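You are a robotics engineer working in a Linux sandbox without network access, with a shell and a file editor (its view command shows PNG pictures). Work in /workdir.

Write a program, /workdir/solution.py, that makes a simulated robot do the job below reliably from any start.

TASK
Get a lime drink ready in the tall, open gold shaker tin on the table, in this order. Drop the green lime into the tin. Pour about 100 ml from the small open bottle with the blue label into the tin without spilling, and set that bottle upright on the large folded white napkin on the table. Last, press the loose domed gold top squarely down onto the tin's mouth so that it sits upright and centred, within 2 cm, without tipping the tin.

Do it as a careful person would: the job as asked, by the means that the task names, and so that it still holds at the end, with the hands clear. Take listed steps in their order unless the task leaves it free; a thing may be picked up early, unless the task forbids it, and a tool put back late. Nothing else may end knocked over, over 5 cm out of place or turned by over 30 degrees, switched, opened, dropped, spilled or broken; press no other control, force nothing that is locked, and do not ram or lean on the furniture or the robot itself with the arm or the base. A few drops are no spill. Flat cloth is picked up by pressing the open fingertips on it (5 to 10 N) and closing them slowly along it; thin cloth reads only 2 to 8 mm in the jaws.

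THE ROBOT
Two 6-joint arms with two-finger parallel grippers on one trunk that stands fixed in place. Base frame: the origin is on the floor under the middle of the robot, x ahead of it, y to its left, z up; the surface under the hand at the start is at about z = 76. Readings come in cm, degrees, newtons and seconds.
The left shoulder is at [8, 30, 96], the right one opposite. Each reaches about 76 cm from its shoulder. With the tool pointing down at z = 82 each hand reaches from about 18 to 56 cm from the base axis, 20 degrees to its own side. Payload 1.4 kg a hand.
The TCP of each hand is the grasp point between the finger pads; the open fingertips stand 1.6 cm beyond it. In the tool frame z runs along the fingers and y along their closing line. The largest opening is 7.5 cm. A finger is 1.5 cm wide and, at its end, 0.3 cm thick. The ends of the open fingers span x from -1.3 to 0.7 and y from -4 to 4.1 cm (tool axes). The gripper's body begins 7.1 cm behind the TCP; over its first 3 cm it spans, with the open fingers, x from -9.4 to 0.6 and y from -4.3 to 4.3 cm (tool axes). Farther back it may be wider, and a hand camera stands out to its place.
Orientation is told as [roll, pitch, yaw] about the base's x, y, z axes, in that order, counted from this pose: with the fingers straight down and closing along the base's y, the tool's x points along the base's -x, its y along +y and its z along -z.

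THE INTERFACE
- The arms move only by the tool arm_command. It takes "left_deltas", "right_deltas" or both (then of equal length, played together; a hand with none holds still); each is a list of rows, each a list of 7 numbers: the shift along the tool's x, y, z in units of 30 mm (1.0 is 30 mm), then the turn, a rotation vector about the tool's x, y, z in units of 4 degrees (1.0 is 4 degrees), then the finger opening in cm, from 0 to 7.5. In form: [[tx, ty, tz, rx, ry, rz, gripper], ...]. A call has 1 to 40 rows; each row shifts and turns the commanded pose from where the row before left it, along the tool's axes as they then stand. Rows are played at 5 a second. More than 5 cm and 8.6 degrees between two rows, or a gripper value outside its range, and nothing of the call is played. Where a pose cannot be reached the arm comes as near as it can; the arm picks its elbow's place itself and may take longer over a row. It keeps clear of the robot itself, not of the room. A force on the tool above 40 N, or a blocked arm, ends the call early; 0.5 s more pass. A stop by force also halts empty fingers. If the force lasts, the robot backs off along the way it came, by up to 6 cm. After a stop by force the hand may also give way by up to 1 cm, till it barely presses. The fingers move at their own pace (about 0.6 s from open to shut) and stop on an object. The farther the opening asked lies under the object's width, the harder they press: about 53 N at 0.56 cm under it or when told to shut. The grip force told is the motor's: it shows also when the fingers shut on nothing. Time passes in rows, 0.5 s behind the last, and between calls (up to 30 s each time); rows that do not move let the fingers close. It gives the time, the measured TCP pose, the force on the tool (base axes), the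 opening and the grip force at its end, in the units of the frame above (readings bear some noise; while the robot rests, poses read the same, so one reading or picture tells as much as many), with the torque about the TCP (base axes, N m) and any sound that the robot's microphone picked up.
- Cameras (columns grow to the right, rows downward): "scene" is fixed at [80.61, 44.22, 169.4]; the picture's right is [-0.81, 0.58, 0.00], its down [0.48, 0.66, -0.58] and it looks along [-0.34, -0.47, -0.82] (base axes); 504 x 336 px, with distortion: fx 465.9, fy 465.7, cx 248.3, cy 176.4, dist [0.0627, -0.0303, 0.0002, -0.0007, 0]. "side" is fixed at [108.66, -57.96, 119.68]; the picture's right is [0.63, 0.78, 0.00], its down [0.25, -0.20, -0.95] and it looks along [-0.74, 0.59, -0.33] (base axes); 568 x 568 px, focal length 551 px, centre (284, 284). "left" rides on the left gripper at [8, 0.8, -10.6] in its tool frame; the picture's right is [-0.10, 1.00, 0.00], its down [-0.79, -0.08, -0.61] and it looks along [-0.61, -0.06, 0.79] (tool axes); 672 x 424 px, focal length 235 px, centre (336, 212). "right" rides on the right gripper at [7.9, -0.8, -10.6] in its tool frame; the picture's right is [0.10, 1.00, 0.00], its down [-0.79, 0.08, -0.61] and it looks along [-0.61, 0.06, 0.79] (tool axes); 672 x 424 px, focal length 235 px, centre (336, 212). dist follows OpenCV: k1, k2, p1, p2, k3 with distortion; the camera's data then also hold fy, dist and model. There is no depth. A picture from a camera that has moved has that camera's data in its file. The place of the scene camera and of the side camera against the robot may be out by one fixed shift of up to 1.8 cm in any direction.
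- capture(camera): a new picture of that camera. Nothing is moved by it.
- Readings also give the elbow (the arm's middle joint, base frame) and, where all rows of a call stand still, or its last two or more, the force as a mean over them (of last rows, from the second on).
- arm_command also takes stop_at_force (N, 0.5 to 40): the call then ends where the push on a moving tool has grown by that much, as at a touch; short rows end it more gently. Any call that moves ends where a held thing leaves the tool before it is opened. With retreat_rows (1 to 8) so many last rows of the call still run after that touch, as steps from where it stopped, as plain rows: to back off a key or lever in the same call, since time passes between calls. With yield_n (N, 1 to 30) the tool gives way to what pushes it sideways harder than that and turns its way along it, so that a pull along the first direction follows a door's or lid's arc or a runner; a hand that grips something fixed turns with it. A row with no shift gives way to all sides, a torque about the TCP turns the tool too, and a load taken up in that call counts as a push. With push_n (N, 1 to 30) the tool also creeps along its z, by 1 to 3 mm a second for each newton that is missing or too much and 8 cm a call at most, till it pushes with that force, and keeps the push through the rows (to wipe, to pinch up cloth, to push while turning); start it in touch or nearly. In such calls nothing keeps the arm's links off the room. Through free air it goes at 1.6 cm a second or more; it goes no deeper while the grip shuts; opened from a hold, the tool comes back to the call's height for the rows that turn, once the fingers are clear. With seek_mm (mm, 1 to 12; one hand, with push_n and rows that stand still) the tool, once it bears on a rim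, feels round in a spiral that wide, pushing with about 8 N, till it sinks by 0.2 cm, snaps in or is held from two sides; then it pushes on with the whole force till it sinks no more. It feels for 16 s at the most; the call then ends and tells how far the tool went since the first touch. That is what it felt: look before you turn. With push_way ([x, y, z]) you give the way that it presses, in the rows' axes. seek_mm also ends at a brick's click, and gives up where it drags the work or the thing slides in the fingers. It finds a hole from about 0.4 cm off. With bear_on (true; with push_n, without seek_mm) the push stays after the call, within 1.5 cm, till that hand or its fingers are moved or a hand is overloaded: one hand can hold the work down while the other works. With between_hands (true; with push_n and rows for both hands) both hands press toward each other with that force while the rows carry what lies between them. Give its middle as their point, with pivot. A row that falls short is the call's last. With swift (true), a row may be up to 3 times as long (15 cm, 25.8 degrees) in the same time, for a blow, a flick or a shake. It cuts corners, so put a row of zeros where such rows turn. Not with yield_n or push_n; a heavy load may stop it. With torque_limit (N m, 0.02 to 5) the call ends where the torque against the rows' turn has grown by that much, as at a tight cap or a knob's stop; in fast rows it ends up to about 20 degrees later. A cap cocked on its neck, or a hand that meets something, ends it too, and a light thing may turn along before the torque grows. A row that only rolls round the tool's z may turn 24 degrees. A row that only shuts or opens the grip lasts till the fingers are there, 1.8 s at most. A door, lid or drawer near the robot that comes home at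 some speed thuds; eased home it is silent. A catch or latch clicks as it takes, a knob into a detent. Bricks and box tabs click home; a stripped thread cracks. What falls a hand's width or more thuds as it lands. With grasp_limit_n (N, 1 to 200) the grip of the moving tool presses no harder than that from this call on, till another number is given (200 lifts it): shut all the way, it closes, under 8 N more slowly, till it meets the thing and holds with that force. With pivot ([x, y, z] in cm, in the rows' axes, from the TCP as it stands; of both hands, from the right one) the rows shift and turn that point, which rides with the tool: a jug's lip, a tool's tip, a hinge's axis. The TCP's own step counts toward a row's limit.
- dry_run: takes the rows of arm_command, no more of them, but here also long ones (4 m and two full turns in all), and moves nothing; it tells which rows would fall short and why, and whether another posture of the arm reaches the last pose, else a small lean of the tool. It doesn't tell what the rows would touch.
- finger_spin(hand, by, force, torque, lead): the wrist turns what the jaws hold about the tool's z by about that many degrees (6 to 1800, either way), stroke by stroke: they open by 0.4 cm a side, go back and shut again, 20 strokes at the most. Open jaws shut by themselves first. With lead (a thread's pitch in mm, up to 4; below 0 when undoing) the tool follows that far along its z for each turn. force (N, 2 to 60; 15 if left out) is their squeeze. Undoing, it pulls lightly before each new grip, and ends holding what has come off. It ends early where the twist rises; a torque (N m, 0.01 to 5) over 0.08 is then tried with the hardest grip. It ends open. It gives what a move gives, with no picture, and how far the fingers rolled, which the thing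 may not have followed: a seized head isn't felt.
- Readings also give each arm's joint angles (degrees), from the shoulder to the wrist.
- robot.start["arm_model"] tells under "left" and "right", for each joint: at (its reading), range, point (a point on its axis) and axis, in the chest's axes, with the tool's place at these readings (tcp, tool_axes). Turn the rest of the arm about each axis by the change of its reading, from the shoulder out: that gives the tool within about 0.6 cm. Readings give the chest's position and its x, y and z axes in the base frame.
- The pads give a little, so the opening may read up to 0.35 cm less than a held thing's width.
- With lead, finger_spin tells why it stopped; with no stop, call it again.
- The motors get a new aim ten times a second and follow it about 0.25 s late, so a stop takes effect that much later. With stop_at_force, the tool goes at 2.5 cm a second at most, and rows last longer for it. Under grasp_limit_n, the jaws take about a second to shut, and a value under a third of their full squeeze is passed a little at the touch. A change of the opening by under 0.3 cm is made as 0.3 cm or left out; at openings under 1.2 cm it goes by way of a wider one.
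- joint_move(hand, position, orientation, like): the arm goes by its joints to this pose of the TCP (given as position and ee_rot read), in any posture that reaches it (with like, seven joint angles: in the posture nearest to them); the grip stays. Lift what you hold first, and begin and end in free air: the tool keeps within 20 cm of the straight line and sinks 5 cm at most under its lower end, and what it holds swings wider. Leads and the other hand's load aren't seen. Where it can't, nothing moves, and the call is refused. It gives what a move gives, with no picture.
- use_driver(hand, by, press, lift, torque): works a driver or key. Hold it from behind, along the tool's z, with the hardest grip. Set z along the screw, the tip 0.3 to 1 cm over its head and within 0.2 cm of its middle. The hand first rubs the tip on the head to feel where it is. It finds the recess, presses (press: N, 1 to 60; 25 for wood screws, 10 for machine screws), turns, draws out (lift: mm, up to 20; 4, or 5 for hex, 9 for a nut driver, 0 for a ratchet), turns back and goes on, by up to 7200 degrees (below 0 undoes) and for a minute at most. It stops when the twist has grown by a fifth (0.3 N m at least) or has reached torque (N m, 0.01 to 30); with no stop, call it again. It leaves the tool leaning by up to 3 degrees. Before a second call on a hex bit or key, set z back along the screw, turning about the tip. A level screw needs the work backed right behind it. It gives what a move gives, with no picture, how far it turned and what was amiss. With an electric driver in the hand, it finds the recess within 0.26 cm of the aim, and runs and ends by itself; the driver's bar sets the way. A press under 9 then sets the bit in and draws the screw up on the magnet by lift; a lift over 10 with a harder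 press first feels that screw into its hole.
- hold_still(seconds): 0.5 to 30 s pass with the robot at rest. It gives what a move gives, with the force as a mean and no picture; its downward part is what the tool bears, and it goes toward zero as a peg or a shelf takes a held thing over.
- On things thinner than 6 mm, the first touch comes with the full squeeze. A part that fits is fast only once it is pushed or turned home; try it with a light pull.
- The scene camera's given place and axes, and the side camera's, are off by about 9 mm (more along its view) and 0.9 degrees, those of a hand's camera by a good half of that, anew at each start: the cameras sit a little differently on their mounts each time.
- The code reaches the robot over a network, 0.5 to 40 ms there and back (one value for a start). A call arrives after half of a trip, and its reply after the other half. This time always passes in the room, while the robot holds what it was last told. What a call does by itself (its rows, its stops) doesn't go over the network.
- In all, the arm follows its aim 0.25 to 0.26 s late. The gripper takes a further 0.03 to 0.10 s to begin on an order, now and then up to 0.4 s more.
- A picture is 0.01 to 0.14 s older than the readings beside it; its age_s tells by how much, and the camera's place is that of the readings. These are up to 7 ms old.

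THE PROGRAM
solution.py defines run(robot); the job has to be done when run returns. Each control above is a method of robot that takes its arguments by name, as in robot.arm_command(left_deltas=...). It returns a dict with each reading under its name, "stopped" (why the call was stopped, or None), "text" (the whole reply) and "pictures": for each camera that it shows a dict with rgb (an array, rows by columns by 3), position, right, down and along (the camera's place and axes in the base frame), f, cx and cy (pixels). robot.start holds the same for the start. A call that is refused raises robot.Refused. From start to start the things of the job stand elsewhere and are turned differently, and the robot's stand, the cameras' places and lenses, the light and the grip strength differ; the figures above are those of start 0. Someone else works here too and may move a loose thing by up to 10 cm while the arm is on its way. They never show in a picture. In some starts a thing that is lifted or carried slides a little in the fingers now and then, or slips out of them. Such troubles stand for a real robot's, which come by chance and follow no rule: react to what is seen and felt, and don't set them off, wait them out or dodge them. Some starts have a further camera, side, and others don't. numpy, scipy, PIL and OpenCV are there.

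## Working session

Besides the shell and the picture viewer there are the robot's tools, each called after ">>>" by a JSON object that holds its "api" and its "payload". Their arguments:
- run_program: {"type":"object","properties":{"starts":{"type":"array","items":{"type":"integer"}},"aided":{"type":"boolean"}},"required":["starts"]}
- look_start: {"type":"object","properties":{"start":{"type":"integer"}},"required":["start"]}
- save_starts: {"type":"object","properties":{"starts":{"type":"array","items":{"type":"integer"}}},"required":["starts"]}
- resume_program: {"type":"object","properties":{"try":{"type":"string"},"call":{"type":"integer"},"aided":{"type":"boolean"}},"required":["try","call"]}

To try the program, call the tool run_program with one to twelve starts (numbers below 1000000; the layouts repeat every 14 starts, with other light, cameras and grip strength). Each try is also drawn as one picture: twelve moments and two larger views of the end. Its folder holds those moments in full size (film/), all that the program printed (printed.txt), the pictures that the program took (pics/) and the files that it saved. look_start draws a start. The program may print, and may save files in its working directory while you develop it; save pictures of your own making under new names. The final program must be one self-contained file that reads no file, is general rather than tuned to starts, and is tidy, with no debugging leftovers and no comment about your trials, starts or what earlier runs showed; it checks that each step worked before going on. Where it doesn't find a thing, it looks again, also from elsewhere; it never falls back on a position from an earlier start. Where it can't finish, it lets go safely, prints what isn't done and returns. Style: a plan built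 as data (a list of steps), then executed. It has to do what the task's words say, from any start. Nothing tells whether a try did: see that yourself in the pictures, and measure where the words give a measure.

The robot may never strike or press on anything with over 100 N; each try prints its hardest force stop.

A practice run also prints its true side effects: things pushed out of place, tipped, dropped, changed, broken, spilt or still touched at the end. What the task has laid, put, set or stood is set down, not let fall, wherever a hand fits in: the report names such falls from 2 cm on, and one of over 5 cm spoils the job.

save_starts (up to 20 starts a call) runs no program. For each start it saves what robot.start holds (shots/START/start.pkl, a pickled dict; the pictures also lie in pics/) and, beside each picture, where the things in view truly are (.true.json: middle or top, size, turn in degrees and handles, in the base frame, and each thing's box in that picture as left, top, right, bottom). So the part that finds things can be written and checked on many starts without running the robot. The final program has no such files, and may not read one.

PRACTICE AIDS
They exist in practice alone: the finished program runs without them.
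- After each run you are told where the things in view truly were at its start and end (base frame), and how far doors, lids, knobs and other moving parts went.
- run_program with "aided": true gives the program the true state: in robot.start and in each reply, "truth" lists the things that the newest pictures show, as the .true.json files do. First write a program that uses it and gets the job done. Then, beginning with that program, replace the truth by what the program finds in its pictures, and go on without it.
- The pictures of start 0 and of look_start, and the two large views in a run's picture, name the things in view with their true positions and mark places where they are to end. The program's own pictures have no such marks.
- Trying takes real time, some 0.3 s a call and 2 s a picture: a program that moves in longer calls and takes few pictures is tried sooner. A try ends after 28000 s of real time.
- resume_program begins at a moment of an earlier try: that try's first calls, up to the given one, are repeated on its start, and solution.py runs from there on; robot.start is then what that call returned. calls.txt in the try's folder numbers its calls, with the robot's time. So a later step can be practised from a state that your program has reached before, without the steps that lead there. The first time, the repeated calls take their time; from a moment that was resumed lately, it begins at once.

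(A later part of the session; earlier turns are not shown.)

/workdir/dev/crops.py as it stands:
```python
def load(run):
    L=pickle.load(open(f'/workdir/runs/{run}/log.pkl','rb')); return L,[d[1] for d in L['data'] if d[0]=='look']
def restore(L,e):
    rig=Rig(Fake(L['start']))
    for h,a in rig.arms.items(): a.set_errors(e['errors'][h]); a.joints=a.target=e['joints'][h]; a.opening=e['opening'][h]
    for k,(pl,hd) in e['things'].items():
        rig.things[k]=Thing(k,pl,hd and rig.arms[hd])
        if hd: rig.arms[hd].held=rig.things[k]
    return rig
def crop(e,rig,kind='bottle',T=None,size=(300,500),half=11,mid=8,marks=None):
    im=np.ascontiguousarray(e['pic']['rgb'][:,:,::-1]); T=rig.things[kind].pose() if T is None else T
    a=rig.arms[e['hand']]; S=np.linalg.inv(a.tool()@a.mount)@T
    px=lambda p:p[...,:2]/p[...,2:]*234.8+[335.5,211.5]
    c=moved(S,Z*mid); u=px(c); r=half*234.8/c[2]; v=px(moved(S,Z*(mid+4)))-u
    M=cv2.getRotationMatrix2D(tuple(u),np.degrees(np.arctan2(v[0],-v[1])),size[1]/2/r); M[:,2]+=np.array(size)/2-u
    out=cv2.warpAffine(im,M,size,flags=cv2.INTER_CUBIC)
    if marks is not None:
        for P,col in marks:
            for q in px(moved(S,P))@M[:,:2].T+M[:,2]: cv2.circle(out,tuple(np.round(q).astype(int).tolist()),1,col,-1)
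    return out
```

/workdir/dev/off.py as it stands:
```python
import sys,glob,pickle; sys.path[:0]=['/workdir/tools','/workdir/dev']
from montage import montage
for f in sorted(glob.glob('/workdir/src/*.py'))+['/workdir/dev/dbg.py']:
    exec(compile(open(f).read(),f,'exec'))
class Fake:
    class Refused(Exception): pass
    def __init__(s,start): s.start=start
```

```bash
cd /workdir && cat src/h_job.py
```

```text
# ---------------------------------------------------------------------------------------------- the job

PORTION = 100.0             # ml
NAPKIN_THICKNESS = 0.5
RIM = SHAPES["tin"].height
PLUG, PLUG_RADIUS = 0.9, 4.0        # of the part of the top that goes into the tin
SLANT = 8                   # at which it is put in
PRESS = 8.0                 # N
MOUTH = Z * SHAPES["bottle"].height
DRY_TILT = 56               # not even a full bottle runs at this tilt


@dataclass(frozen=True)
class Stance:
    """How the bottle is held to pour."""
    azimuth: float          # the fingers' heading while it is upright
    course: float           # the heading toward which it is tilted
    height: float           # of its lip over the tin's rim

    def tool(self, place, tin, tilt):
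        """The tool pose that has the bottle's lip over the tin at a tilt; the less the tilt, the farther off."""
        ahead, away = level(self.course), np.clip((62 - tilt) / 62, 0, 1)
        lip = tin + Z * (RIM + self.height + 7 * away) - ahead * (1.0 + 9 * away ** 2)
        return pose(turned(np.cross(Z, ahead) * tilt), lip) @ carrying(place, -MOUTH - 1.1 * ahead, self.azimuth)


class Bartender(Hands):
    """The steps of the job: for each, what is done, how the outcome is looked at, and when it counts as done."""

    def __init__(self, robot):
        super().__init__(robot)
        self.surfaces = []          # what the pictures show of the soda's level before the pour
        self.full = None            # ml in the bottle before the pour
        self.poured = 0.0
        self.shortfall = 0.0        # by how many ml a first pour was seen to fall short
        self.thudded = self.pressed = False
        self.top_views = 0          # from how many sides the top was last seen on the tin

    def find_things(self):
        self.survey(self.wanted, least=3)
        self.front = min(self.spot(kind)[0] for kind in self.wanted)

    def things_found(self):
        return np.isfinite(self.front)

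    def find_tin(self, arm):
        """Where the tin is now, as seen by the hand that is free."""
        self.locate("tin", self.rig.other(arm))
        self.park(self.rig.other(arm))
        return self.spot("tin")

    # The lime

    def lime_over_tin(self, place, turn, height):
        middle = moved(place, Z * SHAPES["lime"].height / 2)
        return pose(turn, self.spot("tin") + Z * (RIM + 2.2 + height) - turn @ middle)

    def choose_drop(self, arm, place):
        """The ease and the tool's axes with which an arm best holds the lime over the tin's mouth."""
        turns = [aimed(azimuth, dip) for dip in (65, 55, 45, 35, 25) for azimuth in headings(arm, self.spot("tin"), 60)]
        series = [[self.lime_over_tin(place, turn, height) for height in (6, 0.8)] for turn in turns]
        scores = self.rig.rate(arm, series, ("load", "arm", "lime"), 6.5) - 0.5 * np.array(turns)[:, 2, 2]
        return scores.max(), turns[scores.argmax()]

    def drop_lime(self):
        arm = self.hold("lime", lambda arm, place: self.choose_drop(arm, place)[0])
        tin = self.find_tin(arm)
        ease, turn = self.choose_drop(arm, arm.held.place)
        self.need_reach(arm, ease, "tin")
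        self.rig.travel(arm, arm.solve(self.lime_over_tin(arm.held.place, turn, 6)))
        self.confirm("tin", arm, tin)
        self.rig.glide(arm, self.lime_over_tin(arm.held.place, turn, 0))
        self.rig.settle(arm, 0.25)
        self.confirm("tin", arm, tin)
        thuds = self.rig.thuds
        self.scene.forget("lime")
        self.rig.set_grip(arm, min(arm.opening + 1.8, FULL_OPENING))
        self.rig.glide(arm, shifted(arm.tool(arm.target), Z * 6))
        self.thudded = self.rig.thuds > thuds
        self.rig.set_grip(arm, FULL_OPENING)
        self.park(arm)

    def look_for_lime(self):
        """The lime was heard to land and must not be on the table; if it was not heard, look harder."""
        with suppress(Trouble):
            for arm in self.arms:
                self.look(arm)
            if not self.thudded:
                self.survey(["lime"])
        if self.lime_in_tin():
            self.wanted.remove("lime")

    def lime_in_tin(self):
        return "lime" not in self.things

    # The soda

    def read_level(self):
        self.survey(["bottle"])
        for arm, side in itertools.product(self.nearest("bottle"), (-35, 0, 35)):
            if len(self.surfaces) < 3 * (self.rig.setbacks + 1):
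                self.park(self.rig.other(arm))
                if self.inspect(arm, "bottle", azimuth=heading(self.spot("bottle") - arm.foot) + side):
                    self.surfaces.append(surface_evidence(self.view, self.things["bottle"].place))
        if not self.surfaces:
            self.things["bottle"].lost = True
            raise Trouble("the bottle cannot be seen")
        self.full = amount_shown(np.mean(self.surfaces, 0), 5.5, 11.6, 0.45 - 0.1 * self.rig.setbacks)
        DEBUG.say("LEVEL", self.full, np.mean(self.surfaces, 0)[HEIGHTS > 5.5].max(), [(amount_shown(s, 5.5, 11.6, -9).round(), s[HEIGHTS > 5.5].max().round(2)) for s in self.surfaces])  #DBG

    def level_known(self):
        return self.full is not None

    def choose_stance(self, arm, place):
        """The ease and the stance with which an arm pours best.

        Rolling square to the fingers is preferred: the bottle can then slide in them without a change of its tilt.
        """
        tin = self.spot("tin")
        options = list(itertools.product(headings(arm, tin, 60), (90, -90, 78, -78), (6, 7, 8)))
        stances = [Stance(azimuth, azimuth + across, height) for azimuth, across, height in options]
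        series = [[stance.tool(place, tin, tilt) for tilt in (0, 20, 40, 60, 78, 96)] for stance in stances]
        scores = self.rig.rate(arm, series, ("load", "arm", "bottle"), 5.4)
        scores -= [0.2 * (90 - abs(across)) + 1.1 * (height - 6) for _, across, height in options]
        return scores.max(), stances[scores.argmax()]

    def choose_napkin_spot(self, arm, place):
        middle = self.spot("napkin") + Z * NAPKIN_THICKNESS
        spots = [middle - level(heading(middle - arm.foot)) * short for short in (1.5, 2.5, 3.5, 4.5)]
        return self.best_placing(arm, place, spots, ("bottle",))

    def hold_bottle(self):
        def onward(arm, place):
            placing = self.choose_napkin_spot(arm, place)[0]
            return placing if self.portion_poured() else self.choose_stance(arm, place)[0] + max(placing, -10)

        return self.hold("bottle", onward)

    def pour(self):
        arm = self.hold_bottle()
        tin = self.find_tin(arm)
        ease, stance = self.choose_stance(arm, arm.held.place)
        self.need_reach(arm, ease, "tin")
        DEBUG.say("stance", stance, heading(tin - arm.foot))  #DBG

        def tilt_to(tilt, pace):
            tilts = np.linspace(lean_of(arm.tool(arm.target) @ arm.held.place), tilt, 40)
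            self.rig.follow(arm, arm.solve(np.array([stance.tool(arm.held.place, tin, k) for k in tilts])), pace)

        self.rig.travel(arm, arm.solve(stance.tool(arm.held.place, tin, 0)))
        self.confirm("tin", arm, tin)
        try:
            tilt_to(DRY_TILT, pace=3)
            self.rig.settle(arm, 0.25)
            self.confirm("tin", arm, tin)
            tin, goal = self.spot("tin"), tilt_keeping(self.full - PORTION - self.shortfall)
            told = goal - 3
            for _ in range(8):      # the last degrees go by what the arm reads
                tilt_to(told, pace=0.55)
                self.rig.wait(2)
                DEBUG.say("  tilt", round(told, 2), round(lean_of(arm.held.pose()), 2))  #DBG
                missing = goal - lean_of(arm.held.pose())
                if missing < 0.35:
                    break
                told += min(0.1 + 0.45 * missing, 2)
            self.rig.wait(3)
            self.poured = self.full - kept_at(lean_of(arm.held.pose())) - self.shortfall
            DEBUG.say("TILT", tilt_keeping(self.full - PORTION), lean_of(arm.held.pose()), self.poured, DEBUG.truth(self, "bottle"))  #DBG
        finally:
            tilt_to(0, pace=3)

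    def look_at_rest(self):
        """Read what is left in the bottle against two backgrounds; where the label hides it, go by the tilt."""
        arm, evidence = self.things["bottle"].holder, []
        if not arm:
            return
        for rise in (0, 2.5):
            with suppress(Trouble):
                self.rig.travel(arm, arm.solve(shifted(arm.tool(arm.target), Z * rise)))
            self.rig.wait(1)
            self.look(arm)
            evidence.append(waterline_evidence(self.view, arm.held.pose()))
        oddness = np.abs(VOLUMES - (self.full - self.poured)) / 80
        left = amount_shown(np.min(evidence, 0) - oddness, LABEL[0] + 0.3, LABEL[1] - 1.1, 0.4)
        DEBUG.say("REST", self.poured, left and self.full - left, (np.min(evidence, 0) - oddness)[(HEIGHTS > 2.6) & (HEIGHTS < 6.3)].max())  #DBG
        if left is not None and not self.shortfall:
            expected, self.poured = self.poured, self.full - left
            if not self.portion_poured():
                self.shortfall = 0.7 * (expected - self.poured)
        print(f"About {self.poured:.0f} of {self.full:.0f} ml have been poured.")

    def portion_poured(self):
        return self.poured > 0.84 * PORTION

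    def stand_bottle(self):
        arm = self.hold_bottle()
        watcher, napkin = self.rig.other(arm), self.spot("napkin")
        self.park(watcher)
        ease, spot, azimuth = self.choose_napkin_spot(arm, arm.held.place)
        self.need_reach(arm, ease, "napkin")
        self.set_down(arm, spot, azimuth, lambda: self.confirm("napkin", arm, napkin, must_see=False))

    def look_at_bottle(self):
        arm = self.nearest("napkin")[0]
        self.locate("bottle", arm)
        if "napkin" not in self.look(arm):
            self.locate("napkin", arm)

    def bottle_on_napkin(self):
        offset = moved(np.linalg.inv(self.things["napkin"].place), self.spot("bottle"))
        return self.standing("bottle") and np.abs(offset[:2]).max() < 5.6

    # The top

    def seat(self):
        return self.spot("tin") + Z * (RIM - PLUG)

    def expect_top_seated(self):
        self.scene.put("top", pose(place=self.seat()), doubt=(3, 3, 0.3, 0.3, 0.3, 0.3))

    def find_top(self):
        """A top that has got lost may stand or lie; the shape that more pictures bear out counts."""
        self.wanted = [kind for kind in self.wanted if kind not in TOPS] + list(TOPS)
        self.sightings.clear()
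        self.survey(TOPS, least=3, enough=any)
        wrong = min(TOPS, key=lambda kind: self.sightings[kind])
        DEBUG.say("find top", self.sightings)  #DBG
        self.wanted.remove(wrong)
        self.scene.forget(wrong)

    def take_fallen_top(self):
        """Pick the top up by its cap so that it can be turned upright, or else lay it down so that it can be."""
        def onward(arm, place):
            return self.best_placing(arm, place @ LYING, [self.seat()], TOPS)[0]

        arm = self.hold("fallen top", onward)
        place, grasp = arm.held.place, GRASPS["fallen top"]
        if not np.isfinite(onward(arm, place)):
            options = list(itertools.product(self.free_spots(), range(0, 360, 15)))
            regrip = place @ pose(aimed(0, grasp.dips[1]), grasp.point)
            series = [[shifted(tool, Z * height) for tool in (laying, laying @ regrip) for height in (0, 8)]
                      for laying in (carrying(place, *option) for option in options)]
            self.set_down(arm, *options[self.rig.rate(arm, series, ("load", "arm", "table"), FULL_OPENING).argmax()])
            raise Trouble("the top lay the wrong way round")
        self.scene.forget("fallen top")
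        self.wanted[self.wanted.index("fallen top")] = "top"
        self.count_as_held(arm, "top", place @ LYING)

    def hooking(self, place, azimuth, side, inside, height):
        """The tool pose that has the top aslant, its lowest edge so far inside the tin's wall and over its rim."""
        low = side * level(azimuth)
        edge = self.spot("tin") + Z * (RIM + height) + low * (PLUG_RADIUS - inside)
        return pose(turned(np.cross(Z, low) * SLANT), edge) @ carrying(place, -low * PLUG_RADIUS, azimuth)

    def hook_top(self):
        """Put the top in and leave the open fingers round it; gives the arm.

        It fits too closely to go in square, so one edge goes in first, up to the wall, and the rest follows.
        """
        arm = self.hold("top", lambda arm, place: self.best_placing(arm, place, [self.seat()], ("top",))[0])
        tin, place = self.find_tin(arm), arm.held.place
        ease, _, azimuth = self.best_placing(arm, place, [self.seat()])
        self.need_reach(arm, ease, "tin")
        side = max((-1, 1), key=lambda side: self.rig.rate(
            arm, [[self.hooking(place, azimuth, side, 0, height) for height in (3, 0)]], ("load",))[0] - 0.2 * side)
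        self.rig.travel(arm, arm.solve(carrying(place, self.seat() + Z * 6, azimuth)))
        self.confirm("tin", arm, tin)
        self.inspect(self.rig.other(arm), "top", elevations=(20, 10), distance=32)
        for inside, height in ((0.5, 2.8), (0.5, 1.0), (0.5, -0.5), (-0.15, -0.5)):
            self.rig.glide(arm, self.hooking(arm.held.place, azimuth, side, inside, height), 1.5 if height > 0 else 0.3)
            self.rig.settle(arm, 0.12)
            if height > 0:
                self.confirm("tin", arm, tin)
            DEBUG.say("top over tin", side, self.spot("top") - self.seat(), lean_of(arm.held.pose()), DEBUG.truth(self, "top"), DEBUG.truth(self, "tin"))  #DBG
        self.scene.loosen("tin", (0, 0, 0, 0.1, 0.1, 0))
        upright = carrying(arm.held.place, self.seat(), azimuth)
        self.expect_top_seated()
        self.open_hand(arm)
        self.rig.relax(arm)
        self.rig.glide(arm, upright, pace=0.5)
        self.rig.settle(arm)
        return arm

    def press_top(self):
        if any(thing.on_tin() for thing in self.things.values()):
            self.look_at_top()
            if self.top_on():
                return
        self.pressed = False
        if not self.known("top") and not any(arm.held for arm in self.arms):
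            self.find_top()
        if "fallen top" in self.things:
            self.take_fallen_top()
        arm = self.reach_for("top", lambda arm, place: 0) if self.top_seated() else self.hook_top()
        self.confirm("top", arm, self.seat())
        DEBUG.say("top loose", self.spot("top") - self.seat(), lean_of(self.things["top"].place), DEBUG.truth(self, "top"))  #DBG
        if not self.top_seated():
            raise Trouble("the top has caught on the rim")
        self.grip(arm, "top")
        self.rig.press(arm, self.seat(), PRESS)
        DEBUG.say("top pressed", DEBUG.truth(self, "top"), DEBUG.truth(self, "tin"))  #DBG
        self.pressed = True
        self.withdraw(arm)

    def look_at_top(self):
        """Fit the top anew, from where it should sit; one view does not show a lean along its line of sight."""
        self.expect_top_seated()
        self.top_views = 0
        for arm in self.nearest("tin"):
            self.park(self.rig.other(arm))
            self.top_views += self.inspect(arm, "top")
        self.things["top"].lost = not self.top_views
        DEBUG.say("SEATED", self.top_views, self.spot("top") - self.seat(), lean_of(self.things["top"].place), DEBUG.truth(self, "top"), DEBUG.truth(self, "tin"))  #DBG

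    def top_seated(self):
        if not self.standing("top"):
            return False
        offset = self.spot("top") - self.seat()
        return lean_of(self.things["top"].place) < 4 and np.linalg.norm(offset) < 0.9 and offset[2] < 0.3

    def top_on(self):
        return self.pressed and self.top_views == 2 and self.top_seated()

    def clear_hands(self):
        for arm in self.arms:
            self.park(arm)


@dataclass(frozen=True)
class Step:
    goal: str
    act: Callable
    done: Callable
    look: Callable = None


TRIES = 6
PLAN = [
    Step("raise the hands", Bartender.unfold, Bartender.parked),
    Step("find the things", Bartender.find_things, Bartender.things_found),
    Step("drop the lime into the tin", Bartender.drop_lime, Bartender.lime_in_tin, Bartender.look_for_lime),
    Step("read the soda's level", Bartender.read_level, Bartender.level_known),
    Step("pour 100 ml into the tin", Bartender.pour, Bartender.portion_poured, Bartender.look_at_rest),
    Step("stand the bottle on the napkin", Bartender.stand_bottle, Bartender.bottle_on_napkin, Bartender.look_at_bottle),
    Step("press the top onto the tin", Bartender.press_top, Bartender.top_on, Bartender.look_at_top),
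    Step("bring the hands clear", Bartender.clear_hands, Bartender.parked),
]


def carry_out(step, job):
    """Try a step till it is seen to have worked; tells whether it has."""
    for setbacks in range(TRIES):
        job.rig.setbacks = setbacks
        try:
            if not step.done(job):
                step.act(job)
            if step.look:
                step.look(job)
            if step.done(job):
                return True
            raise Trouble("it did not work out")
        except (Trouble, np.linalg.LinAlgError, job.rig.robot.Refused) as trouble:
            print(f"Could not yet {step.goal}: {trouble}.")
            DEBUG.say("TROUBLE", step.goal, trouble)  #DBG
            job.recover()
    return False


def run(robot):
    job = Bartender(robot)
    DEBUG.begin(job)  #DBG
    for number, step in enumerate(PLAN):
        if not carry_out(step, job):
            job.give_up()
            print("Not done:", "; ".join(left.goal for left in PLAN[number:]) + ".")
            DEBUG.end()  #DBG
            return
    print("The drink is ready.")
    DEBUG.end()  #DBG
```

```bash
cd /workdir && cat src/f_motion.py; cat dev/far.py
```

```text
# ---------------------------------------------------------------------------------------------- moving

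BENCH_FRONT, BENCH_TOP = 15.0, 90.0         # the beam that the arms stand on
FAR_SIDE = 71.0                             # beyond it may stand tall things that are not kept track of
MOST_LEAD = 4.0                             # a command much farther ahead of the tool counts as a blocked arm
# The margins that a route should keep, and how fast they should grow per cm from its ends.
MARGINS, GROWTH = np.array([4.0, 14.0, 0.0]), np.array([0.15, 0.35, 0.0])


def joint_line(start, end):
    return np.linspace(start, end, int(np.abs(end - start).max() / 3) + 2)


class Rig:
    """Moves the arms along paths of joint values, clear of the things that are known."""

    def __init__(self, robot):
        self.robot = robot
        self.arms = {hand: Arm(hand, robot.start) for hand in ("left", "right")}
        self.things = {}
        self.thuds = 0
        self.setbacks = 0                   # how often the present step has gone wrong
        self.chance = np.random.default_rng(0)
        self.note(robot.start)

    def note(self, reading):
        self.reading = reading
        self.thuds += "thud" in reading.get("text", "")
        for hand, arm in self.arms.items():
            arm.joints = arm.inverse(read_pose(reading, hand))
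            arm.opening = reading[hand + "_grip_width"]

    def other(self, arm):
        return self.arms["left" if arm.hand == "right" else "right"]

    def gap(self, points, ignore=()):
        """How far points are from the bench, the table and the things that stand on it."""
        gaps = [np.maximum(points[..., 0] - BENCH_FRONT, points[..., 2] - BENCH_TOP)]
        if "table" not in ignore:
            gaps.append(points[..., 2] - TABLE_Z)
        for kind, thing in self.things.items():
            if kind not in ignore and not thing.holder:
                offset = points - thing.place[:3, 3]
                for radius, height in SHAPES[kind].drums:
                    beside, above = np.hypot(offset[..., 0], offset[..., 1]) - radius, offset[..., 2] - height
                    gaps.append(np.hypot(beside.clip(0), above.clip(0)) + np.maximum(beside, above).clip(None, 0))
        return np.min(gaps, 0)

    def margins(self, arm, joints, ignore=(), opening=None):
        """For each set of joint values: an arm's gap to all else, its height over the table, its way to the far side.

        Besides kinds of things, ignore may name the table, the arm's load, and the other arm, which is then
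        taken to be parked.
        """
        middles, radii = arm_balls(arm, joints, opening, bare="load" in ignore)
        other = self.other(arm)
        other_middles, other_radii = arm_balls(other, other.home if "arm" in ignore else other.joints)
        apart = (cdist(middles.reshape(-1, 3), other_middles) - other_radii - 1.5).min(-1).reshape(middles.shape[:-1])
        hand = np.s_[..., :-LINK_BALLS]
        apart[hand] = np.minimum(apart, arm.from_upper_arm(joints, middles) - 5.2)[hand]
        margins = np.stack([np.minimum(self.gap(middles, ignore), apart), middles[..., 2] - TABLE_Z,
                            FAR_SIDE - middles[..., 0]], -1)
        return np.nan_to_num((margins - radii[:, None]).min(-2), nan=-99.0)

    def rate(self, arm, tools, ignore=(), opening=None, room=0.6):
        """How easily an arm passes through each of several series of poses; minus infinity if it cannot.

        After setbacks chance has a say, so that other ways get tried.
        """
        joints = arm.solve(np.asarray(tools))
        slack, (gap, _, short) = arm.slack(joints).min(-1), self.margins(arm, joints, ignore, opening).min(-2).T
        reach_left = (arm.upper + arm.fore) * (1 - np.cos(np.radians(joints[..., 2] - arm.crook) / 2)).min(-1)
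        ease = (np.minimum(gap, 3) + 0.1 * np.minimum(slack, 3 * reach_left).clip(None, 15) + 0.15 * np.minimum(short, 0)
                - 0.01 * np.abs(joints[..., 4]).mean(-1) + 0.25 * self.setbacks * self.chance.random(len(joints)))
        return np.where((slack > 2.5) & (gap > room), ease, -np.inf)

    def rows(self, arm, path, pace):
        """Rows that lead an arm along a path, softly at both ends; pace is the longest row in cm."""
        path = np.vstack([arm.target, path])
        tools = arm.chain(path)[0]
        turns = np.linalg.norm(turn_of(np.swapaxes(tools[:-1, :3, :3], 1, 2) @ tools[1:, :3, :3]), axis=1)
        shifts = np.linalg.norm(np.diff(tools[:, :3, 3], axis=0), axis=1)
        way = np.r_[0, np.cumsum(np.maximum(shifts, turns / 1.8) + 1e-6)]
        time = np.linspace(0, 1, int(1.5 * way[-1] / pace) + 3)[1:]
        share = time ** 2 * (3 - 2 * time)
        targets = np.stack([np.interp(share * way[-1], way, column) for column in path.T], 1)
        lag = arm.inverse(arm.command) - (arm.target + arm.trim - arm.sag(arm.target))
        rows = []
        for command in arm.chain(targets + arm.trim - arm.sag(targets) + np.outer(1 - share, lag))[0]:
            step = np.linalg.inv(arm.command) @ command
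            count = int(max(np.linalg.norm(step[:3, 3]) / 4.8, np.linalg.norm(turn_of(step)) / 8.4)) + 1
            part = turn_of(step) / count
            rows += [[*(turned(-k * part) @ step[:3, 3] / count / 3), *(part / 4), arm.grip] for k in range(count)]
            arm.command = command
        arm.target = path[-1]
        return rows

    def send(self, arm, rows, **options):
        for first in range(0, len(rows), 40):
            deltas = {arm.hand + "_deltas": np.array(rows[first:first + 40]).tolist()}
            try:
                self.note(self.robot.arm_command(**deltas, **options))
                stopped = self.reading["stopped"]
            except self.robot.Refused as refusal:
                stopped = str(refusal)
            if stopped:
                arm.command = arm.chain(arm.joints)[0]
                arm.target, arm.trim = arm.joints, np.zeros(6)
                arm.slipped |= "left the tool" in stopped
                raise Trouble(stopped)

    def wait(self, seconds):
        self.note(self.robot.hold_still(seconds=seconds))

    def follow(self, arm, path, pace=4.0):
        """Go along a path of joint values and come to rest."""
        if arm.slack(np.asarray(path)).min() < min(0, arm.slack(arm.target)) - 1:
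            raise Trouble(f"the {arm.hand} arm cannot reach that far")
        self.send(arm, self.rows(arm, path, pace) + [[0] * 6 + [arm.grip]])
        DEBUG.move(self, arm, path)  #DBG
        if arm.held and not arm.slipped and arm.opening < arm.width - 0.7:
            arm.slipped = True
            raise Trouble(f"the {arm.held.kind} has slipped in the fingers")
        if np.abs(arm.joints - arm.target).max() > 6:
            self.relax(arm)
            raise Trouble(f"the {arm.hand} arm is held up")

    def relax(self, arm):
        """Stop straining toward the target and stay where the arm has got to."""
        arm.target, arm.trim = arm.joints, np.zeros(6)
        self.send(arm, self.rows(arm, [arm.target], 1.0))

    def restate(self, arm):
        """Tell the motors their pose outright: rows that fell short have not added up to it."""
        turn = Rotation.from_matrix(arm.command[:3, :3] @ aimed(0, 90).T).as_euler("xyz", degrees=True)
        with suppress(self.robot.Refused):
            self.note(self.robot.joint_move(
                hand=arm.hand, position=arm.command[:3, 3].tolist(), orientation=turn.tolist(),
                like=list(self.reading[arm.hand + "_joint angles"])))
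        DEBUG.say("LAG restated", arm.joints - arm.target)  #DBG

    def glide(self, arm, goal, pace=1.5):
        """Go straight to a pose."""
        self.follow(arm, arm.solve(line(arm.tool(arm.target), goal)), pace)

    def settle(self, arm, within=0.15):
        """Work off what friction and sag have left of the way to the target."""
        for _ in range(4):
            miss = np.linalg.inv(arm.tool()) @ arm.tool(arm.target)
            if np.linalg.norm(miss[:3, 3]) < within and np.linalg.norm(turn_of(miss)) < 5 * within:
                break
            arm.trim = arm.trim + 0.8 * (arm.target - arm.joints)
            self.follow(arm, [arm.target])

    def lower(self, arm, most):
        """Go down in short steps till the hand stays behind, which means that its load stands on something."""
        for _ in range(int(most / 0.5)):
            DEBUG.say("   lower", (arm.tool() - arm.tool(arm.target))[:3, 3])  #DBG
            if (arm.tool() - arm.tool(arm.target))[2, 3] > 0.7:
                return
            self.glide(arm, shifted(arm.tool(arm.target), -0.5 * Z))

    def press(self, arm, point, force):
        """Press straight down at a point for a moment, by leading the soft joints as far as they give way."""
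        arm.load, arm.load_point = Z * force, moved(np.linalg.inv(arm.tool()), point)
        lead = np.linalg.norm((arm.tool(arm.target - arm.sag(arm.target)) - arm.tool(arm.target))[:3, 3])
        with suppress(Trouble):
            for share in (0.5, 1.0, 0.0):
                arm.load = Z * force * share * min(1, MOST_LEAD / lead)
                self.follow(arm, [arm.target])
                DEBUG.say("top pressed", arm.load, lead, self.reading[arm.hand + "_ft_force"])  #DBG
        arm.load = np.zeros(3)
        self.relax(arm)

    def set_grip(self, arm, opening, force=200):
        arm.grip = opening
        self.send(arm, [[0] * 6 + [opening]] * 6, grasp_limit_n=force)

    @staticmethod
    def stopovers(arm, joints, upright):
        """These joint values, and others above, inward or aside of them from which the way may be freer."""
        tool = arm.tool(joints)
        inward = unit((arm.foot - tool[:3, 3]) * [1, 1, 0])
        stops = arm.solve(np.array([
            nudge(np.r_[Z * swing, 0, 0, 0], arm.foot) @ shifted(tool, Z * up + inward * back)
            for up, back, swing in itertools.product((0, 6, 14), (0, 6, 15), (0, -14, 14))][1:]))
        if not upright:
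            stops = np.vstack([stops, arm.home, np.r_[joints[0], arm.home[1:]],
                               np.r_[joints[0], arm.home[1:3], joints[3:]]])
        return np.vstack([joints, stops[arm.slack(stops) > 1]])

    def route(self, arm, goal):
        """The legs of a clear way to joint values, or None; the bottle is only turned about the vertical."""
        ends, upright = np.array([arm.target, goal]), arm.held is not None and arm.held.kind == "bottle"
        tips, at_ends = arm.tool(ends)[:, :3, 3], self.margins(arm, ends)
        if at_ends[1, 0] < 0.3 or arm.slack(goal) < 0:
            return None
        outs, ins = (self.stopovers(arm, end, upright) for end in ends)
        stops, last = np.vstack([outs, ins]), len(outs)

        @lru_cache(None)
        def leg(one, other, care):
            start, end = stops[one], stops[other]
            path = arm.solve(line(arm.tool(start), arm.tool(end))) if upright else joint_line(start, end)
            if arm.slack(path).min() < min(0, arm.slack(arm.target)) - 0.5:
                return None
            away = cdist(arm.tool(path)[:, :3, 3], tips)[..., None]
            wanted = np.minimum(care * MARGINS, (at_ends - 0.3 + care * GROWTH * away).min(1))
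            return path if (self.margins(arm, path) >= wanted).all() else None

        lengths = cdist(stops, stops)
        lengths += 15 * (lengths > 0)
        ways = sorted(itertools.product(range(last), range(last, len(stops))),
                      key=lambda way: lengths[0, way[0]] + lengths[way] + lengths[way[1], last])
        for care, (out, back) in itertools.product((1, 0.4), ways):
            if all(leg(*pair, care) is not None for pair in ((0, out), (back, last), (out, back))):
                return [leg(*pair, care) for pair in ((0, out), (out, back), (back, last)) if lengths[pair] > 0]
        return None

    def travel(self, arm, goal):
        """Go to joint values by a clear way."""
        legs = self.route(arm, goal)
        if legs is None:
            raise Trouble(f"there is no clear way for the {arm.hand} arm")
        arm.trim = np.zeros(6)
        for path in legs:
            self.follow(arm, path, 2.5 if arm.held else 4.0)
import sys; ARGS=sys.argv[1:]; sys.argv=sys.argv[:1]
exec(open('/workdir/dev/sim.py').read().split("if __name__")[0])
OFF=[5,0,0,0,10,10,10,5,5,10,5,5,10,10]; R=np.array([2.9,4.2,2.7,8.2,4.3])
def cases(kinds,angles,dist=10):
    for lay in range(14):
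        for k in kinds:
            for a in angles:
                xy=np.array(LAY[lay],float); n=xy[k]+level(a)[:2]*dist
                if all(np.linalg.norm(n-xy[j])>R[k]+R[j]+2 for j in range(5) if j!=k) and 28+OFF[lay]<n[0]-R[k] and n[0]+R[k]<77+OFF[lay]:
                    xy[k]=n; yield lay,k,a,xy
def one(c):
    lay,k,a,xy=c
    return (lay,KINDS[k],a,xy[k].round().tolist(),float(round(min(np.linalg.norm(xy[k]-[6,s*30]) for s in(-1,1)),1)))+trial(xy,lay*100+a%97+1)
if __name__=='__main__':
    from multiprocessing import Pool
    cs=[c for c in cases(eval(ARGS[0]),eval(ARGS[1])) if eval(ARGS[2] if len(ARGS)>2 else 'True',{'d':min(np.linalg.norm(c[3][c[1]]-[6,s*30]) for s in(-1,1)),'lay':c[0]})]; print(len(cs),'cases',flush=True); bad=0
    with Pool(2) as p:
        for r in p.imap(one,cs):
            tr=[x for x in r[6] if not x.startswith(('grasp','stance'))]; bad+=not r[5]
            if tr: print(r[:6],len(tr),' | '.join(dict.fromkeys(tr))[:330],flush=True)
    print(len(cs),'tried',bad,'failed')
```

```bash
cd /workdir && cat dev/sim.py; cat tools/ed.py; cat tools/build.py; cat tools/g.sh; ls -d */ ; ls tries 2>/dev/null | tail -5
```

```text
"""Kinematic stand-in for the robot, to try the planning on many layouts."""
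exec(open('/workdir/dev/off.py').read()); exec(open('/workdir/dev/crops.py').read())
import io,contextlib,traceback
START=pickle.load(open('/workdir/out/levels.pkl','rb'))[0]['L']['start'] if not glob.glob('/workdir/out/start.pkl') else pickle.load(open('/workdir/out/start.pkl','rb'))
pickle.dump(START,open('/workdir/out/start.pkl','wb')) if not glob.glob('/workdir/out/start.pkl') else None
LAY=pickle.load(open('/workdir/out/lay.pkl','rb')); KINDS=['lime','tin','bottle','napkin','top']
class Quiet:
    log=[]
    def say(s,*a):
        if a[0] in('grasp','stance','TROUBLE'): s.log.append(' '.join(str(x) for x in a))
    def __getattr__(s,n): return lambda *a,**k:None
DEBUG=Quiet(); STAT={}
def send(self,arm,rows,**o):
    arm.joints=arm.target; self.time=getattr(self,'time',0)+0.2*len(rows)+0.5
    if 'grasp_limit_n' in o:
        if arm.grip>0: arm.opening=arm.grip; self.thuds+=1
        else:
            k=min(GRASPS,key=lambda k:np.linalg.norm(moved(self.things[k].pose(),GRASPS[k].point)-arm.tool()[:3,3]) if k in self.things else 99); arm.opening=np.mean(GRASPS[k].widths)
def rows(self,arm,path,pace):
    path=np.vstack([arm.target,path]); t=arm.chain(path)[0][:,:3,3]; arm.target=path[-1]
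    return [0]*(int(1.5*np.linalg.norm(np.diff(t,axis=0),axis=1).sum()/pace)+2)
def look(self,arm,kinds):
    cam=arm.tool()@arm.mount; seen=[]; other=self.rig.other(arm); balls,r=arm_balls(other,other.joints,bare=True); STAT['looks']=STAT.get('looks',0)+1
    for k in kinds:
        if k not in self.things and k not in WORLD or k=='top' and k in self.things and self.things[k].lost and FALL: continue
        if k in self.things and self.things[k].holder: seen+=[k]*(k!='bottle'); continue
        T=self.things[k].place if k in self.things else WORLD[k]
        R=7 if k=='napkin' else 3
        P=T[:3,3]+np.array([(R,0,0),(-R,0,0),(0,R,0),(0,-R,0)]*2)+Z*np.repeat([.1,.9],4)[:,None]*SHAPES[k].height
        p=moved(np.linalg.inv(cam),P); ok=(p[:,2]>1)&(abs(p[:,0]/p[:,2])<1.4)&(abs(p[:,1]/p[:,2])<.88)
        S=np.linspace(cam[:3,3],P,25)[1:-2]; ok&=~((self.rig.gap(S,(k,'table'))<0)|(np.linalg.norm(S[:,:,None]-balls,axis=-1)<r).any(-1)).any(0)
        if ok.mean()>=(.5 if self.known_ok(k) else .75) and (k!='bottle' or np.linalg.norm(p.mean(0))<48):
            seen.append(k)
            if k not in self.things: self.put(k,WORLD.pop(k))
            self.things[k].lost=False
    return None,seen
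Scene.known_ok=lambda s,k:k in s.things and not s.things[k].lost
Rig.send,Rig.rows,Scene.look=send,rows,look; Rig.restate=lambda s,a:None; Rig.wait=lambda s,t:None
surface_evidence=lambda v,p:np.exp(-(HEIGHTS-8.2)**2); waterline_evidence=lambda v,p:HEIGHTS*0
FALL=len(sys.argv)>1 and sys.argv[1]=='2'
def trial(xy,seed=0):
    global WORLD
    rng=np.random.default_rng(seed); WORLD={k:pose(turned(Z*rng.uniform(0,360)*bool(SHAPES[k].twist)),[*p,76]) for k,p in zip(KINDS,xy)}
    DEBUG.log=[]; STAT.clear(); job=Bartender(Fake(START)); t0=time.process_time(); ok=True
    for a in job.arms: a.set_errors(rng.normal(size=18)*ARM_DOUBT*(seed>0))
    with contextlib.redirect_stdout(io.StringIO()):
        try:
            for step in PLAN:
                if FALL and step is PLAN[6]:
                    for _ in range(999):
                        p=job.spot('top')+level(rng.uniform(0,360))*rng.uniform(3,12)
                        if np.linalg.norm(p-job.spot('tin'))>10 and np.linalg.norm(p-job.spot('bottle'))>9 and 38<p[0]<70: break
                    az=rng.uniform(-180,180); WORLD['fallen top']=pose(turned(Z*az),p); job.things['top'].lost=True; DEBUG.log=['TROUBLE fell at %s %d'%(p.round(),az)]
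                if not carry_out(step,job): ok=False; job.give_up(); DEBUG.log.append('GAVE UP held=%s'%[a.held and a.held.kind for a in job.arms]); break
        except Exception: ok=False; DEBUG.log.append(traceback.format_exc())
    return ok,list(DEBUG.log),round(time.process_time()-t0,1),round(job.rig.time),STAT['looks']
def shaken(lay,seed):
    rng=np.random.default_rng(seed); xy=np.array(LAY[lay],float)
    for _ in range(999):
        k=rng.choice([0,1,2,4]); a=rng.uniform(0,360); n=xy[k]+level(a)[:2]*rng.uniform(4,10); R=np.array([2.9,4.2,2.7,9,4.3])
        if all(np.linalg.norm(n-xy[j])>R[k]+R[j]+2.5 for j in range(5) if j!=k) and 30<n[0]<68 and abs(n[1])<36: xy[k]=n; return xy,KINDS[k]
def one(a):
    lay,seed,mv=a; xy,k=shaken(lay,seed) if mv==1 else (LAY[lay],'')
    return (a,k,np.round(xy,0).tolist())+trial(xy,seed)
if __name__=='__main__':
    from multiprocessing import Pool
    mv=int(sys.argv[1]); seeds=eval(sys.argv[2]); lays=eval(sys.argv[3]) if len(sys.argv)>3 else range(14); verbose=len(sys.argv)>4; n=bad=0
    with Pool(2) as p:
        for a,k,xy,ok,log,cpu,t,looks in p.imap(one,[(l,s*14+l if s else 0,mv) for s in seeds for l in lays]):
            n+=1; bad+=not ok; tr=[x for x in log if not x.startswith(('grasp','stance'))]
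            if verbose: print(a,ok,cpu,t,looks,' | '.join(log))
            elif tr: print(a,k,xy,ok,cpu,t,' | '.join(dict.fromkeys(tr)))
    print(n,'tried',bad,'failed')
def sub(f,a,b):
    f='/workdir/src/'+f; s=open(f).read(); assert s.count(a)==1,(f,a,s.count(a)); open(f,'w').write(s.replace(a,b))
def cut(f,a,b,new):
    f='/workdir/src/'+f; s=open(f).read(); i=s.index(a); j=s.index(b,i); open(f,'w').write(s[:i]+new+s[j:])
"""build.py [final] extra.py ... : concatenates src/*.py (+ extras) into solution.py"""
import sys,glob,re
args=sys.argv[1:]; final='final' in args; out='solution.py'
for a in args:
    if a.startswith('out='): out=a[4:]
upto=[a[5:] for a in args if a.startswith('upto=')]
files=[f for f in sorted(glob.glob('/workdir/src/*.py')) if not upto or f.split('/')[-1][0]<=upto[0]]+[a for a in args if a.endswith('.py') and not a.startswith('out=')]
text='\n\n\n'.join(open(f).read().strip('\n') for f in files)+'\n'
if final:
    text=re.sub(r'(?ms)^[ ]*#DBG<.*?#DBG>\n','',text)
    text=''.join(l for l in text.splitlines(True) if not l.rstrip().endswith('#DBG'))
    text=re.sub(r'\n{4,}','\n\n\n',text).rstrip('\n')+'\n'
open('/workdir/'+out,'w').write(text); print(out,len(text.splitlines()),'lines')
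#!/bin/bash
# g.sh PREFIX [pattern]
P=${2:-"TROUBLE|LEVEL|TILT|  tilt|REST|SEATED|gripped|grasp|stance|moved|dropped|let go|top pressed|top loose|top over|lower|!!|LAG"}
for d in /workdir/runs/$1*; do echo "== $d"; grep -E "$P" $d/say.txt | sed -E 's/np\.float64//g; s/([0-9]\.[0-9]{2})[0-9]+/\1/g' | cut -c1-170; done
dev/
old/
out/
pics/
runs/
shots/
src/
src_bak1/
src_bak2/
src_bak3/
src_bak4/
start0/
tools/
```

```bash
cd /workdir && cat src/e_scene.py
```

```text
# ---------------------------------------------------------------------------------------------- keeping track

SHOT_DOUBT = np.array([0.15] * 3 + [0.07] * 3)          # of the camera's pose in any one picture
ON_TABLE = np.array([0.05, 0.05, 0.05, 6.0, 6.0, 0.02])
ON_TIN = np.array([8.0, 8.0, 0.05, 0.6, 0.6, 0.6])
IN_HAND = np.array([1.0, 5.0, 1.0, 0.8, 0.08, 0.8])
# Pairs of the least support and match that will do for a thing where it was, and for one found elsewhere.
TRACKED = {"bottle": [(0.45, 0.45)], "napkin": [(0.3, 0.7)], "lime": [(0.35, 0.45), (0.25, 0.8)],
           "top": [(0.3, 0.6), (0.2, 0.75)], "other": [(0.4, 0.6), (0.2, 0.75)]}
FOUND = {"bottle": [(0.65, 0.65)], "napkin": [(0.65, 0.65)], "other": [(0.65, 0.65), (0.45, 0.88)]}


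def doubt_of(thing):
    """How little is known of a thing's pose once it may have been moved."""
    doubt = (IN_HAND if thing.holder else ON_TIN if thing.on_tin() else ON_TABLE).copy()
    if SHAPES[thing.kind].twist:
        doubt[2] = 40
    return doubt


def meets(sighting, demands):
    return sighting is not None and any(sighting.support > support and sighting.match > match
                                        for support, match in demands.get(sighting.kind, demands["other"]))


class Scene:
    """A Kalman filter over the arms' errors and the things' poses, fed with the hand cameras' pictures."""

    def __init__(self, rig):
        self.rig, self.things = rig, rig.things
        sizes = {**{hand: len(ARM_DOUBT) for hand in rig.arms}, **{kind: 6 for kind in SHAPES}, "shot": 6}
        ends = np.cumsum(list(sizes.values()))
        self.slots = {name: slice(end - size, end) for (name, size), end in zip(sizes.items(), ends)}
        self.spread = np.eye(ends[-1])
        for hand in rig.arms:
            self.renew(hand, ARM_DOUBT)

    def renew(self, name, doubt):
        slot = self.slots[name]
        self.spread[slot] = self.spread[:, slot] = 0
        self.spread[slot, slot] = np.diag(doubt ** 2)

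    def loosen(self, name, doubt):
        self.spread[self.slots[name], self.slots[name]] += np.diag(np.asarray(doubt) ** 2)

    def forget(self, kind):
        thing = self.things.pop(kind, None)
        if thing and thing.holder:
            thing.holder.held, thing.holder.load = None, np.zeros(3)

    def put(self, kind, place, holder=None, doubt=None):
        """Take a thing to be about here from now on."""
        self.forget(kind)
        thing = self.things[kind] = Thing(kind, place, holder)
        if holder:
            holder.held = thing
        self.renew(kind, doubt_of(thing) if doubt is None else np.asarray(doubt))

    def slopes(self, arm, thing):
        """How a thing would move before an arm's camera with each of the filter's unknowns."""
        frame = thing.pose()
        slopes = np.zeros((len(self.spread), 6))
        slopes[self.slots[thing.kind]] = nudging(thing.holder.tool() if thing.holder else pose(place=frame[:3, 3]), frame)
        slopes[self.slots[arm.hand]] = -arm.slopes(frame)
        if thing.holder:
            slopes[self.slots[thing.holder.hand]][:12] += thing.holder.slopes(frame)[:12]
        if thing.holder is not arm:
            slopes[self.slots["shot"]] = -nudging(arm.tool() @ arm.mount, frame)
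        return slopes

    def apply(self, change):
        for hand, arm in self.rig.arms.items():
            arm.set_errors(arm.errors + change[self.slots[hand]])
        for kind, thing in self.things.items():
            thing.place = nudge(change[self.slots[kind]], thing.place[:3, 3] * (not thing.holder)) @ thing.place

    def weigh(self, arm, sightings, spread, done):
        """The best further change, the spread after it, and how badly the sightings then fit."""
        curvature = np.linalg.inv(spread)
        slope, cost = curvature @ done, done @ curvature @ done
        camera = arm.tool() @ arm.mount
        for sighting in sightings:
            thing = self.things[sighting.kind]
            shot = nudge(done[self.slots["shot"]] * (thing.holder is not arm))
            miss = change_between(camera @ shot @ sighting.seen, thing.pose())
            slopes = self.slopes(arm, thing)
            curvature = curvature + slopes @ sighting.curvature @ slopes.T
            slope = slope + slopes @ (sighting.curvature @ miss + sighting.slope)
            cost += miss @ (sighting.curvature @ miss + 2 * sighting.slope)
        change = -np.linalg.solve(curvature, slope)
        return change, np.linalg.inv(curvature), cost + slope @ change

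    def absorb(self, arm, sightings):
        """Update the filter; a thing that fits badly counts as moved if it is held or well seen, else as mistaken."""
        def loosened(kind):
            extra = np.zeros(len(done))
            extra[self.slots[kind]] = doubt_of(self.things[kind]) ** 2
            return spread + np.diag(extra)

        spread, done = self.spread, np.zeros(len(self.spread))
        while sightings:
            cost = self.weigh(arm, sightings, spread, done)[2]
            options = [(12, sightings, loosened(sighting.kind), sighting.kind) for sighting in sightings
                       if self.things[sighting.kind].holder or meets(sighting, FOUND)]
            options += [(30, [other for other in sightings if other is not sighting], spread, sighting.kind)
                        for sighting in sightings]
            costs = [price + self.weigh(arm, kept, wider, done)[2] for price, kept, wider, _ in options]
            if min(costs) > cost:
                break
            price, sightings, spread, kind = options[int(np.argmin(costs))]
            DEBUG.say("   ", "moved" if price < 20 else "dropped", kind, round(cost, 1), round(min(costs) - price, 1))  #DBG
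        for _ in range(3):
            change, self.spread, _ = self.weigh(arm, sightings, spread, done)
            self.apply(change)
            done += change
        return sightings

    def sight(self, view, arm, thing, doubt, loose=True):
        """Fit a thing to a picture, from where it is within a doubt (a covariance); with loose, it may have shifted."""
        slot, spread = self.slots[thing.kind], self.spread.copy()
        spread[slot] = spread[:, slot] = 0
        spread[slot, slot] = doubt + loose * np.diag(np.minimum(doubt_of(thing), [9, 9, 30, 2, 2, 2]) ** 2)
        slopes = self.slopes(arm, thing)
        spread = slopes.T @ spread @ slopes + np.diag([0.5] * 3 + [0.2] * 3) ** 2
        sighting = view.fit(thing.kind, thing.pose(), spread, (14, 10, 7, 5, 3, 2, 2) if loose else (4, 3, 2, 2))
        self.tried.append(sighting)  #DBG
        return sighting

    def track(self, view, arm, thing):
        """A sighting of a thing where it was, or near there if that fits clearly better; None if neither will do."""
        doubt = self.spread[self.slots[thing.kind], self.slots[thing.kind]]
        sighting = self.sight(view, arm, thing, doubt, loose=False)
        if not sighting or sighting.match < 0.9:
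            other = self.sight(view, arm, thing, doubt)
            if not sighting or other and other.match > sighting.match + 0.1:
                sighting = other
        return sighting if meets(sighting, TRACKED) else None

    def find(self, view, arm, kind):
        """Look for a thing where it was, and if it is not there, all around."""
        view.hide_behind(self.things.values(), kind)
        known = self.things.get(kind)
        if known and known.holder:
            return None if SHAPES[kind].rings else self.track(view, arm, known)
        tracked, area = None, WORK_AREA
        if known and not known.lost:
            tracked, area = self.track(view, arm, known), [(middle - 12, middle + 12) for middle in known.place[:2, 3]]
            if tracked and tracked.match > 0.7:
                return tracked
        sighting, least = tracked, tracked.support + 0.1 if tracked else 0
        for place in view.search(kind, area) + ([known.place] if known and known.lost else []):
            other = self.sight(view, arm, Thing(kind, place), 0)
            if meets(other, FOUND) and other.support > least:
                sighting, found, least = other, place, other.support
        if sighting is not tracked and (not known or known.lost or np.linalg.norm((found - known.place)[:3, 3]) > 3):
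            DEBUG.say("    found", kind, found[:3, 3], round(sighting.support, 2))  #DBG
            self.put(kind, found)
        return sighting

    def look(self, arm, kinds):
        """Take a picture with an arm's camera and learn from it; gives the view and the things that it showed."""
        view = View(self.rig.robot.capture(camera=arm.hand)["pictures"][arm.hand], arm, self.rig.arms.values())
        self.tried = []  #DBG
        self.loosen(arm.hand, 0.02 * ARM_DOUBT)
        seen = []
        for glass in (False, True):
            self.renew("shot", SHOT_DOUBT)
            sightings = [self.find(view, arm, kind) for kind in kinds if bool(SHAPES[kind].rings) == glass]
            seen += [sighting.kind for sighting in self.absorb(arm, [s for s in sightings if s])]
            view.camera = arm.tool() @ arm.mount
        DEBUG.look(self, view, arm, seen)  #DBG
        return view, seen
```

```bash
cd /workdir && python3 - <<'E'
import pickle,numpy as np
LAY=pickle.load(open('out/lay.pkl','rb'))
for i,l in enumerate(LAY):
    l=np.array(l,float)
    print(i,' '.join('%s (%4.0f,%4.0f) %4.1f |'%(k,p[0],p[1],min(np.linalg.norm(p-[6,s*30]) for s in(-1,1))) for k,p in zip(['lime','tin','bottle','napkin','top'],l)))
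E
ls runs | tail -14; cat runs/047*5005*/printed.txt | head -30
```

```text
046_start1013
046_start58231
047_start5000
047_start5001
047_start5002
047_start5003
047_start5005
047_start5006
047_start5008
047_start5009
047_start5010
047_start5011
047_start5012
047_start5013
About 101 of 170 ml have been poured.
Could not yet press the top onto the tin: the top is no longer where it was.
Could not yet press the top onto the tin: the top cannot be gripped where it stands.
Could not yet press the top onto the tin: the top cannot be gripped where it stands.
Could not yet press the top onto the tin: the top cannot be gripped where it stands.
Could not yet press the top onto the tin: the top cannot be gripped where it stands.
Could not yet press the top onto the tin: the top cannot be gripped where it stands.
Not done: press the top onto the tin; bring the hands clear.Traceback (most recent call last):
  File "<stdin>", line 5, in <module>
TypeError: iteration over a 0-d array
```

```bash
cd /workdir && python3 - <<'E'
import pickle,numpy as np
LAY=pickle.load(open('out/lay.pkl','rb'))
for i in range(14):
    l=np.array(LAY[i],float)
    print(i,' '.join('%s (%4.0f,%4.0f) %4.1f |'%(k,p[0],p[1],min(np.linalg.norm(p-[6,s*30]) for s in(-1,1))) for k,p in zip(['lime','tin','bottle','napkin','top'],l)))
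E
ls runs/047_start5005 runs/047_start5005/film
```

```text
0 lime (  51,   6) 50.8 | tin (  62,   4) 62.0 | bottle (  49, -12) 46.1 | napkin (  64, -15) 59.9 | top (  44,  30) 38.0 |
1 lime (  34,  17) 31.1 | tin (  43,  -5) 45.1 | bottle (  32, -24) 26.7 | napkin (  65,  -7) 63.3 | top (  49,  23) 43.5 |
2 lime (  48,  11) 46.4 | tin (  43,  -6) 43.9 | bottle (  35, -18) 31.7 | napkin (  63, -15) 58.9 | top (  44,  22) 39.3 |
3 lime (  34,  -3) 39.3 | tin (  51,  -0) 54.3 | bottle (  42, -19) 37.1 | napkin (  69, -16) 64.7 | top (  50,  22) 45.0 |
4 lime (  47,  16) 43.7 | tin (  48,  -5) 48.9 | bottle (  44, -21) 39.1 | napkin (  77, -19) 71.9 | top (  60,  11) 57.3 |
5 lime (  41,  -2) 45.2 | tin (  59,   4) 59.3 | bottle (  52, -26) 46.4 | napkin (  73, -14) 68.6 | top (  49,  24) 43.8 |
6 lime (  44,  10) 42.8 | tin (  45, -12) 43.2 | bottle (  56, -11) 53.4 | napkin (  77, -17) 71.8 | top (  56,  19) 51.4 |
7 lime (  51,  13) 48.0 | tin (  45,   0) 48.8 | bottle (  51, -25) 45.5 | napkin (  70, -11) 67.2 | top (  65,   9) 63.0 |
8 lime (  43,   5) 44.5 | tin (  52,   5) 52.4 | bottle (  42, -17) 38.5 | napkin (  70,  -3) 69.9 | top (  53,  26) 47.5 |
9 lime (  49,  19) 44.2 | tin (  55,  -3) 55.9 | bottle (  45, -18) 40.7 | napkin (  74, -14) 70.1 | top (  62,  14) 58.2 |
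10 lime (  43,  11) 41.6 | tin (  46,  -9) 45.3 | bottle (  46, -25) 40.5 | napkin (  69, -17) 64.0 | top (  58,   8) 56.3 |
11 lime (  41,  22) 36.0 | tin (  46,   1) 49.2 | bottle (  40, -25) 34.0 | napkin (  64,  -8) 61.6 | top (  63,  10) 60.1 |
12 lime (  48,  24) 42.1 | tin (  64,  -0) 65.0 | bottle (  50,  -4) 50.6 | napkin (  69, -20) 63.8 | top (  66,  14) 62.0 |
13 lime (  46,   1) 49.6 | tin (  55, -17) 50.5 | bottle (  55, -33) 48.7 | napkin (  78, -19) 72.9 | top (  51,  18) 46.5 |
runs/047_start5005:
calls.txt
film
film.png
pics
printed.txt
solution.py

runs/047_start5005/film:
00_0s.png
01_19s.png
02_38s.png
03_51s.png
04_75s.png
05_93s.png
06_113s.png
07_135s.png
08_164s.png
09_183s.png
10_216s.png
11_243s.png
```

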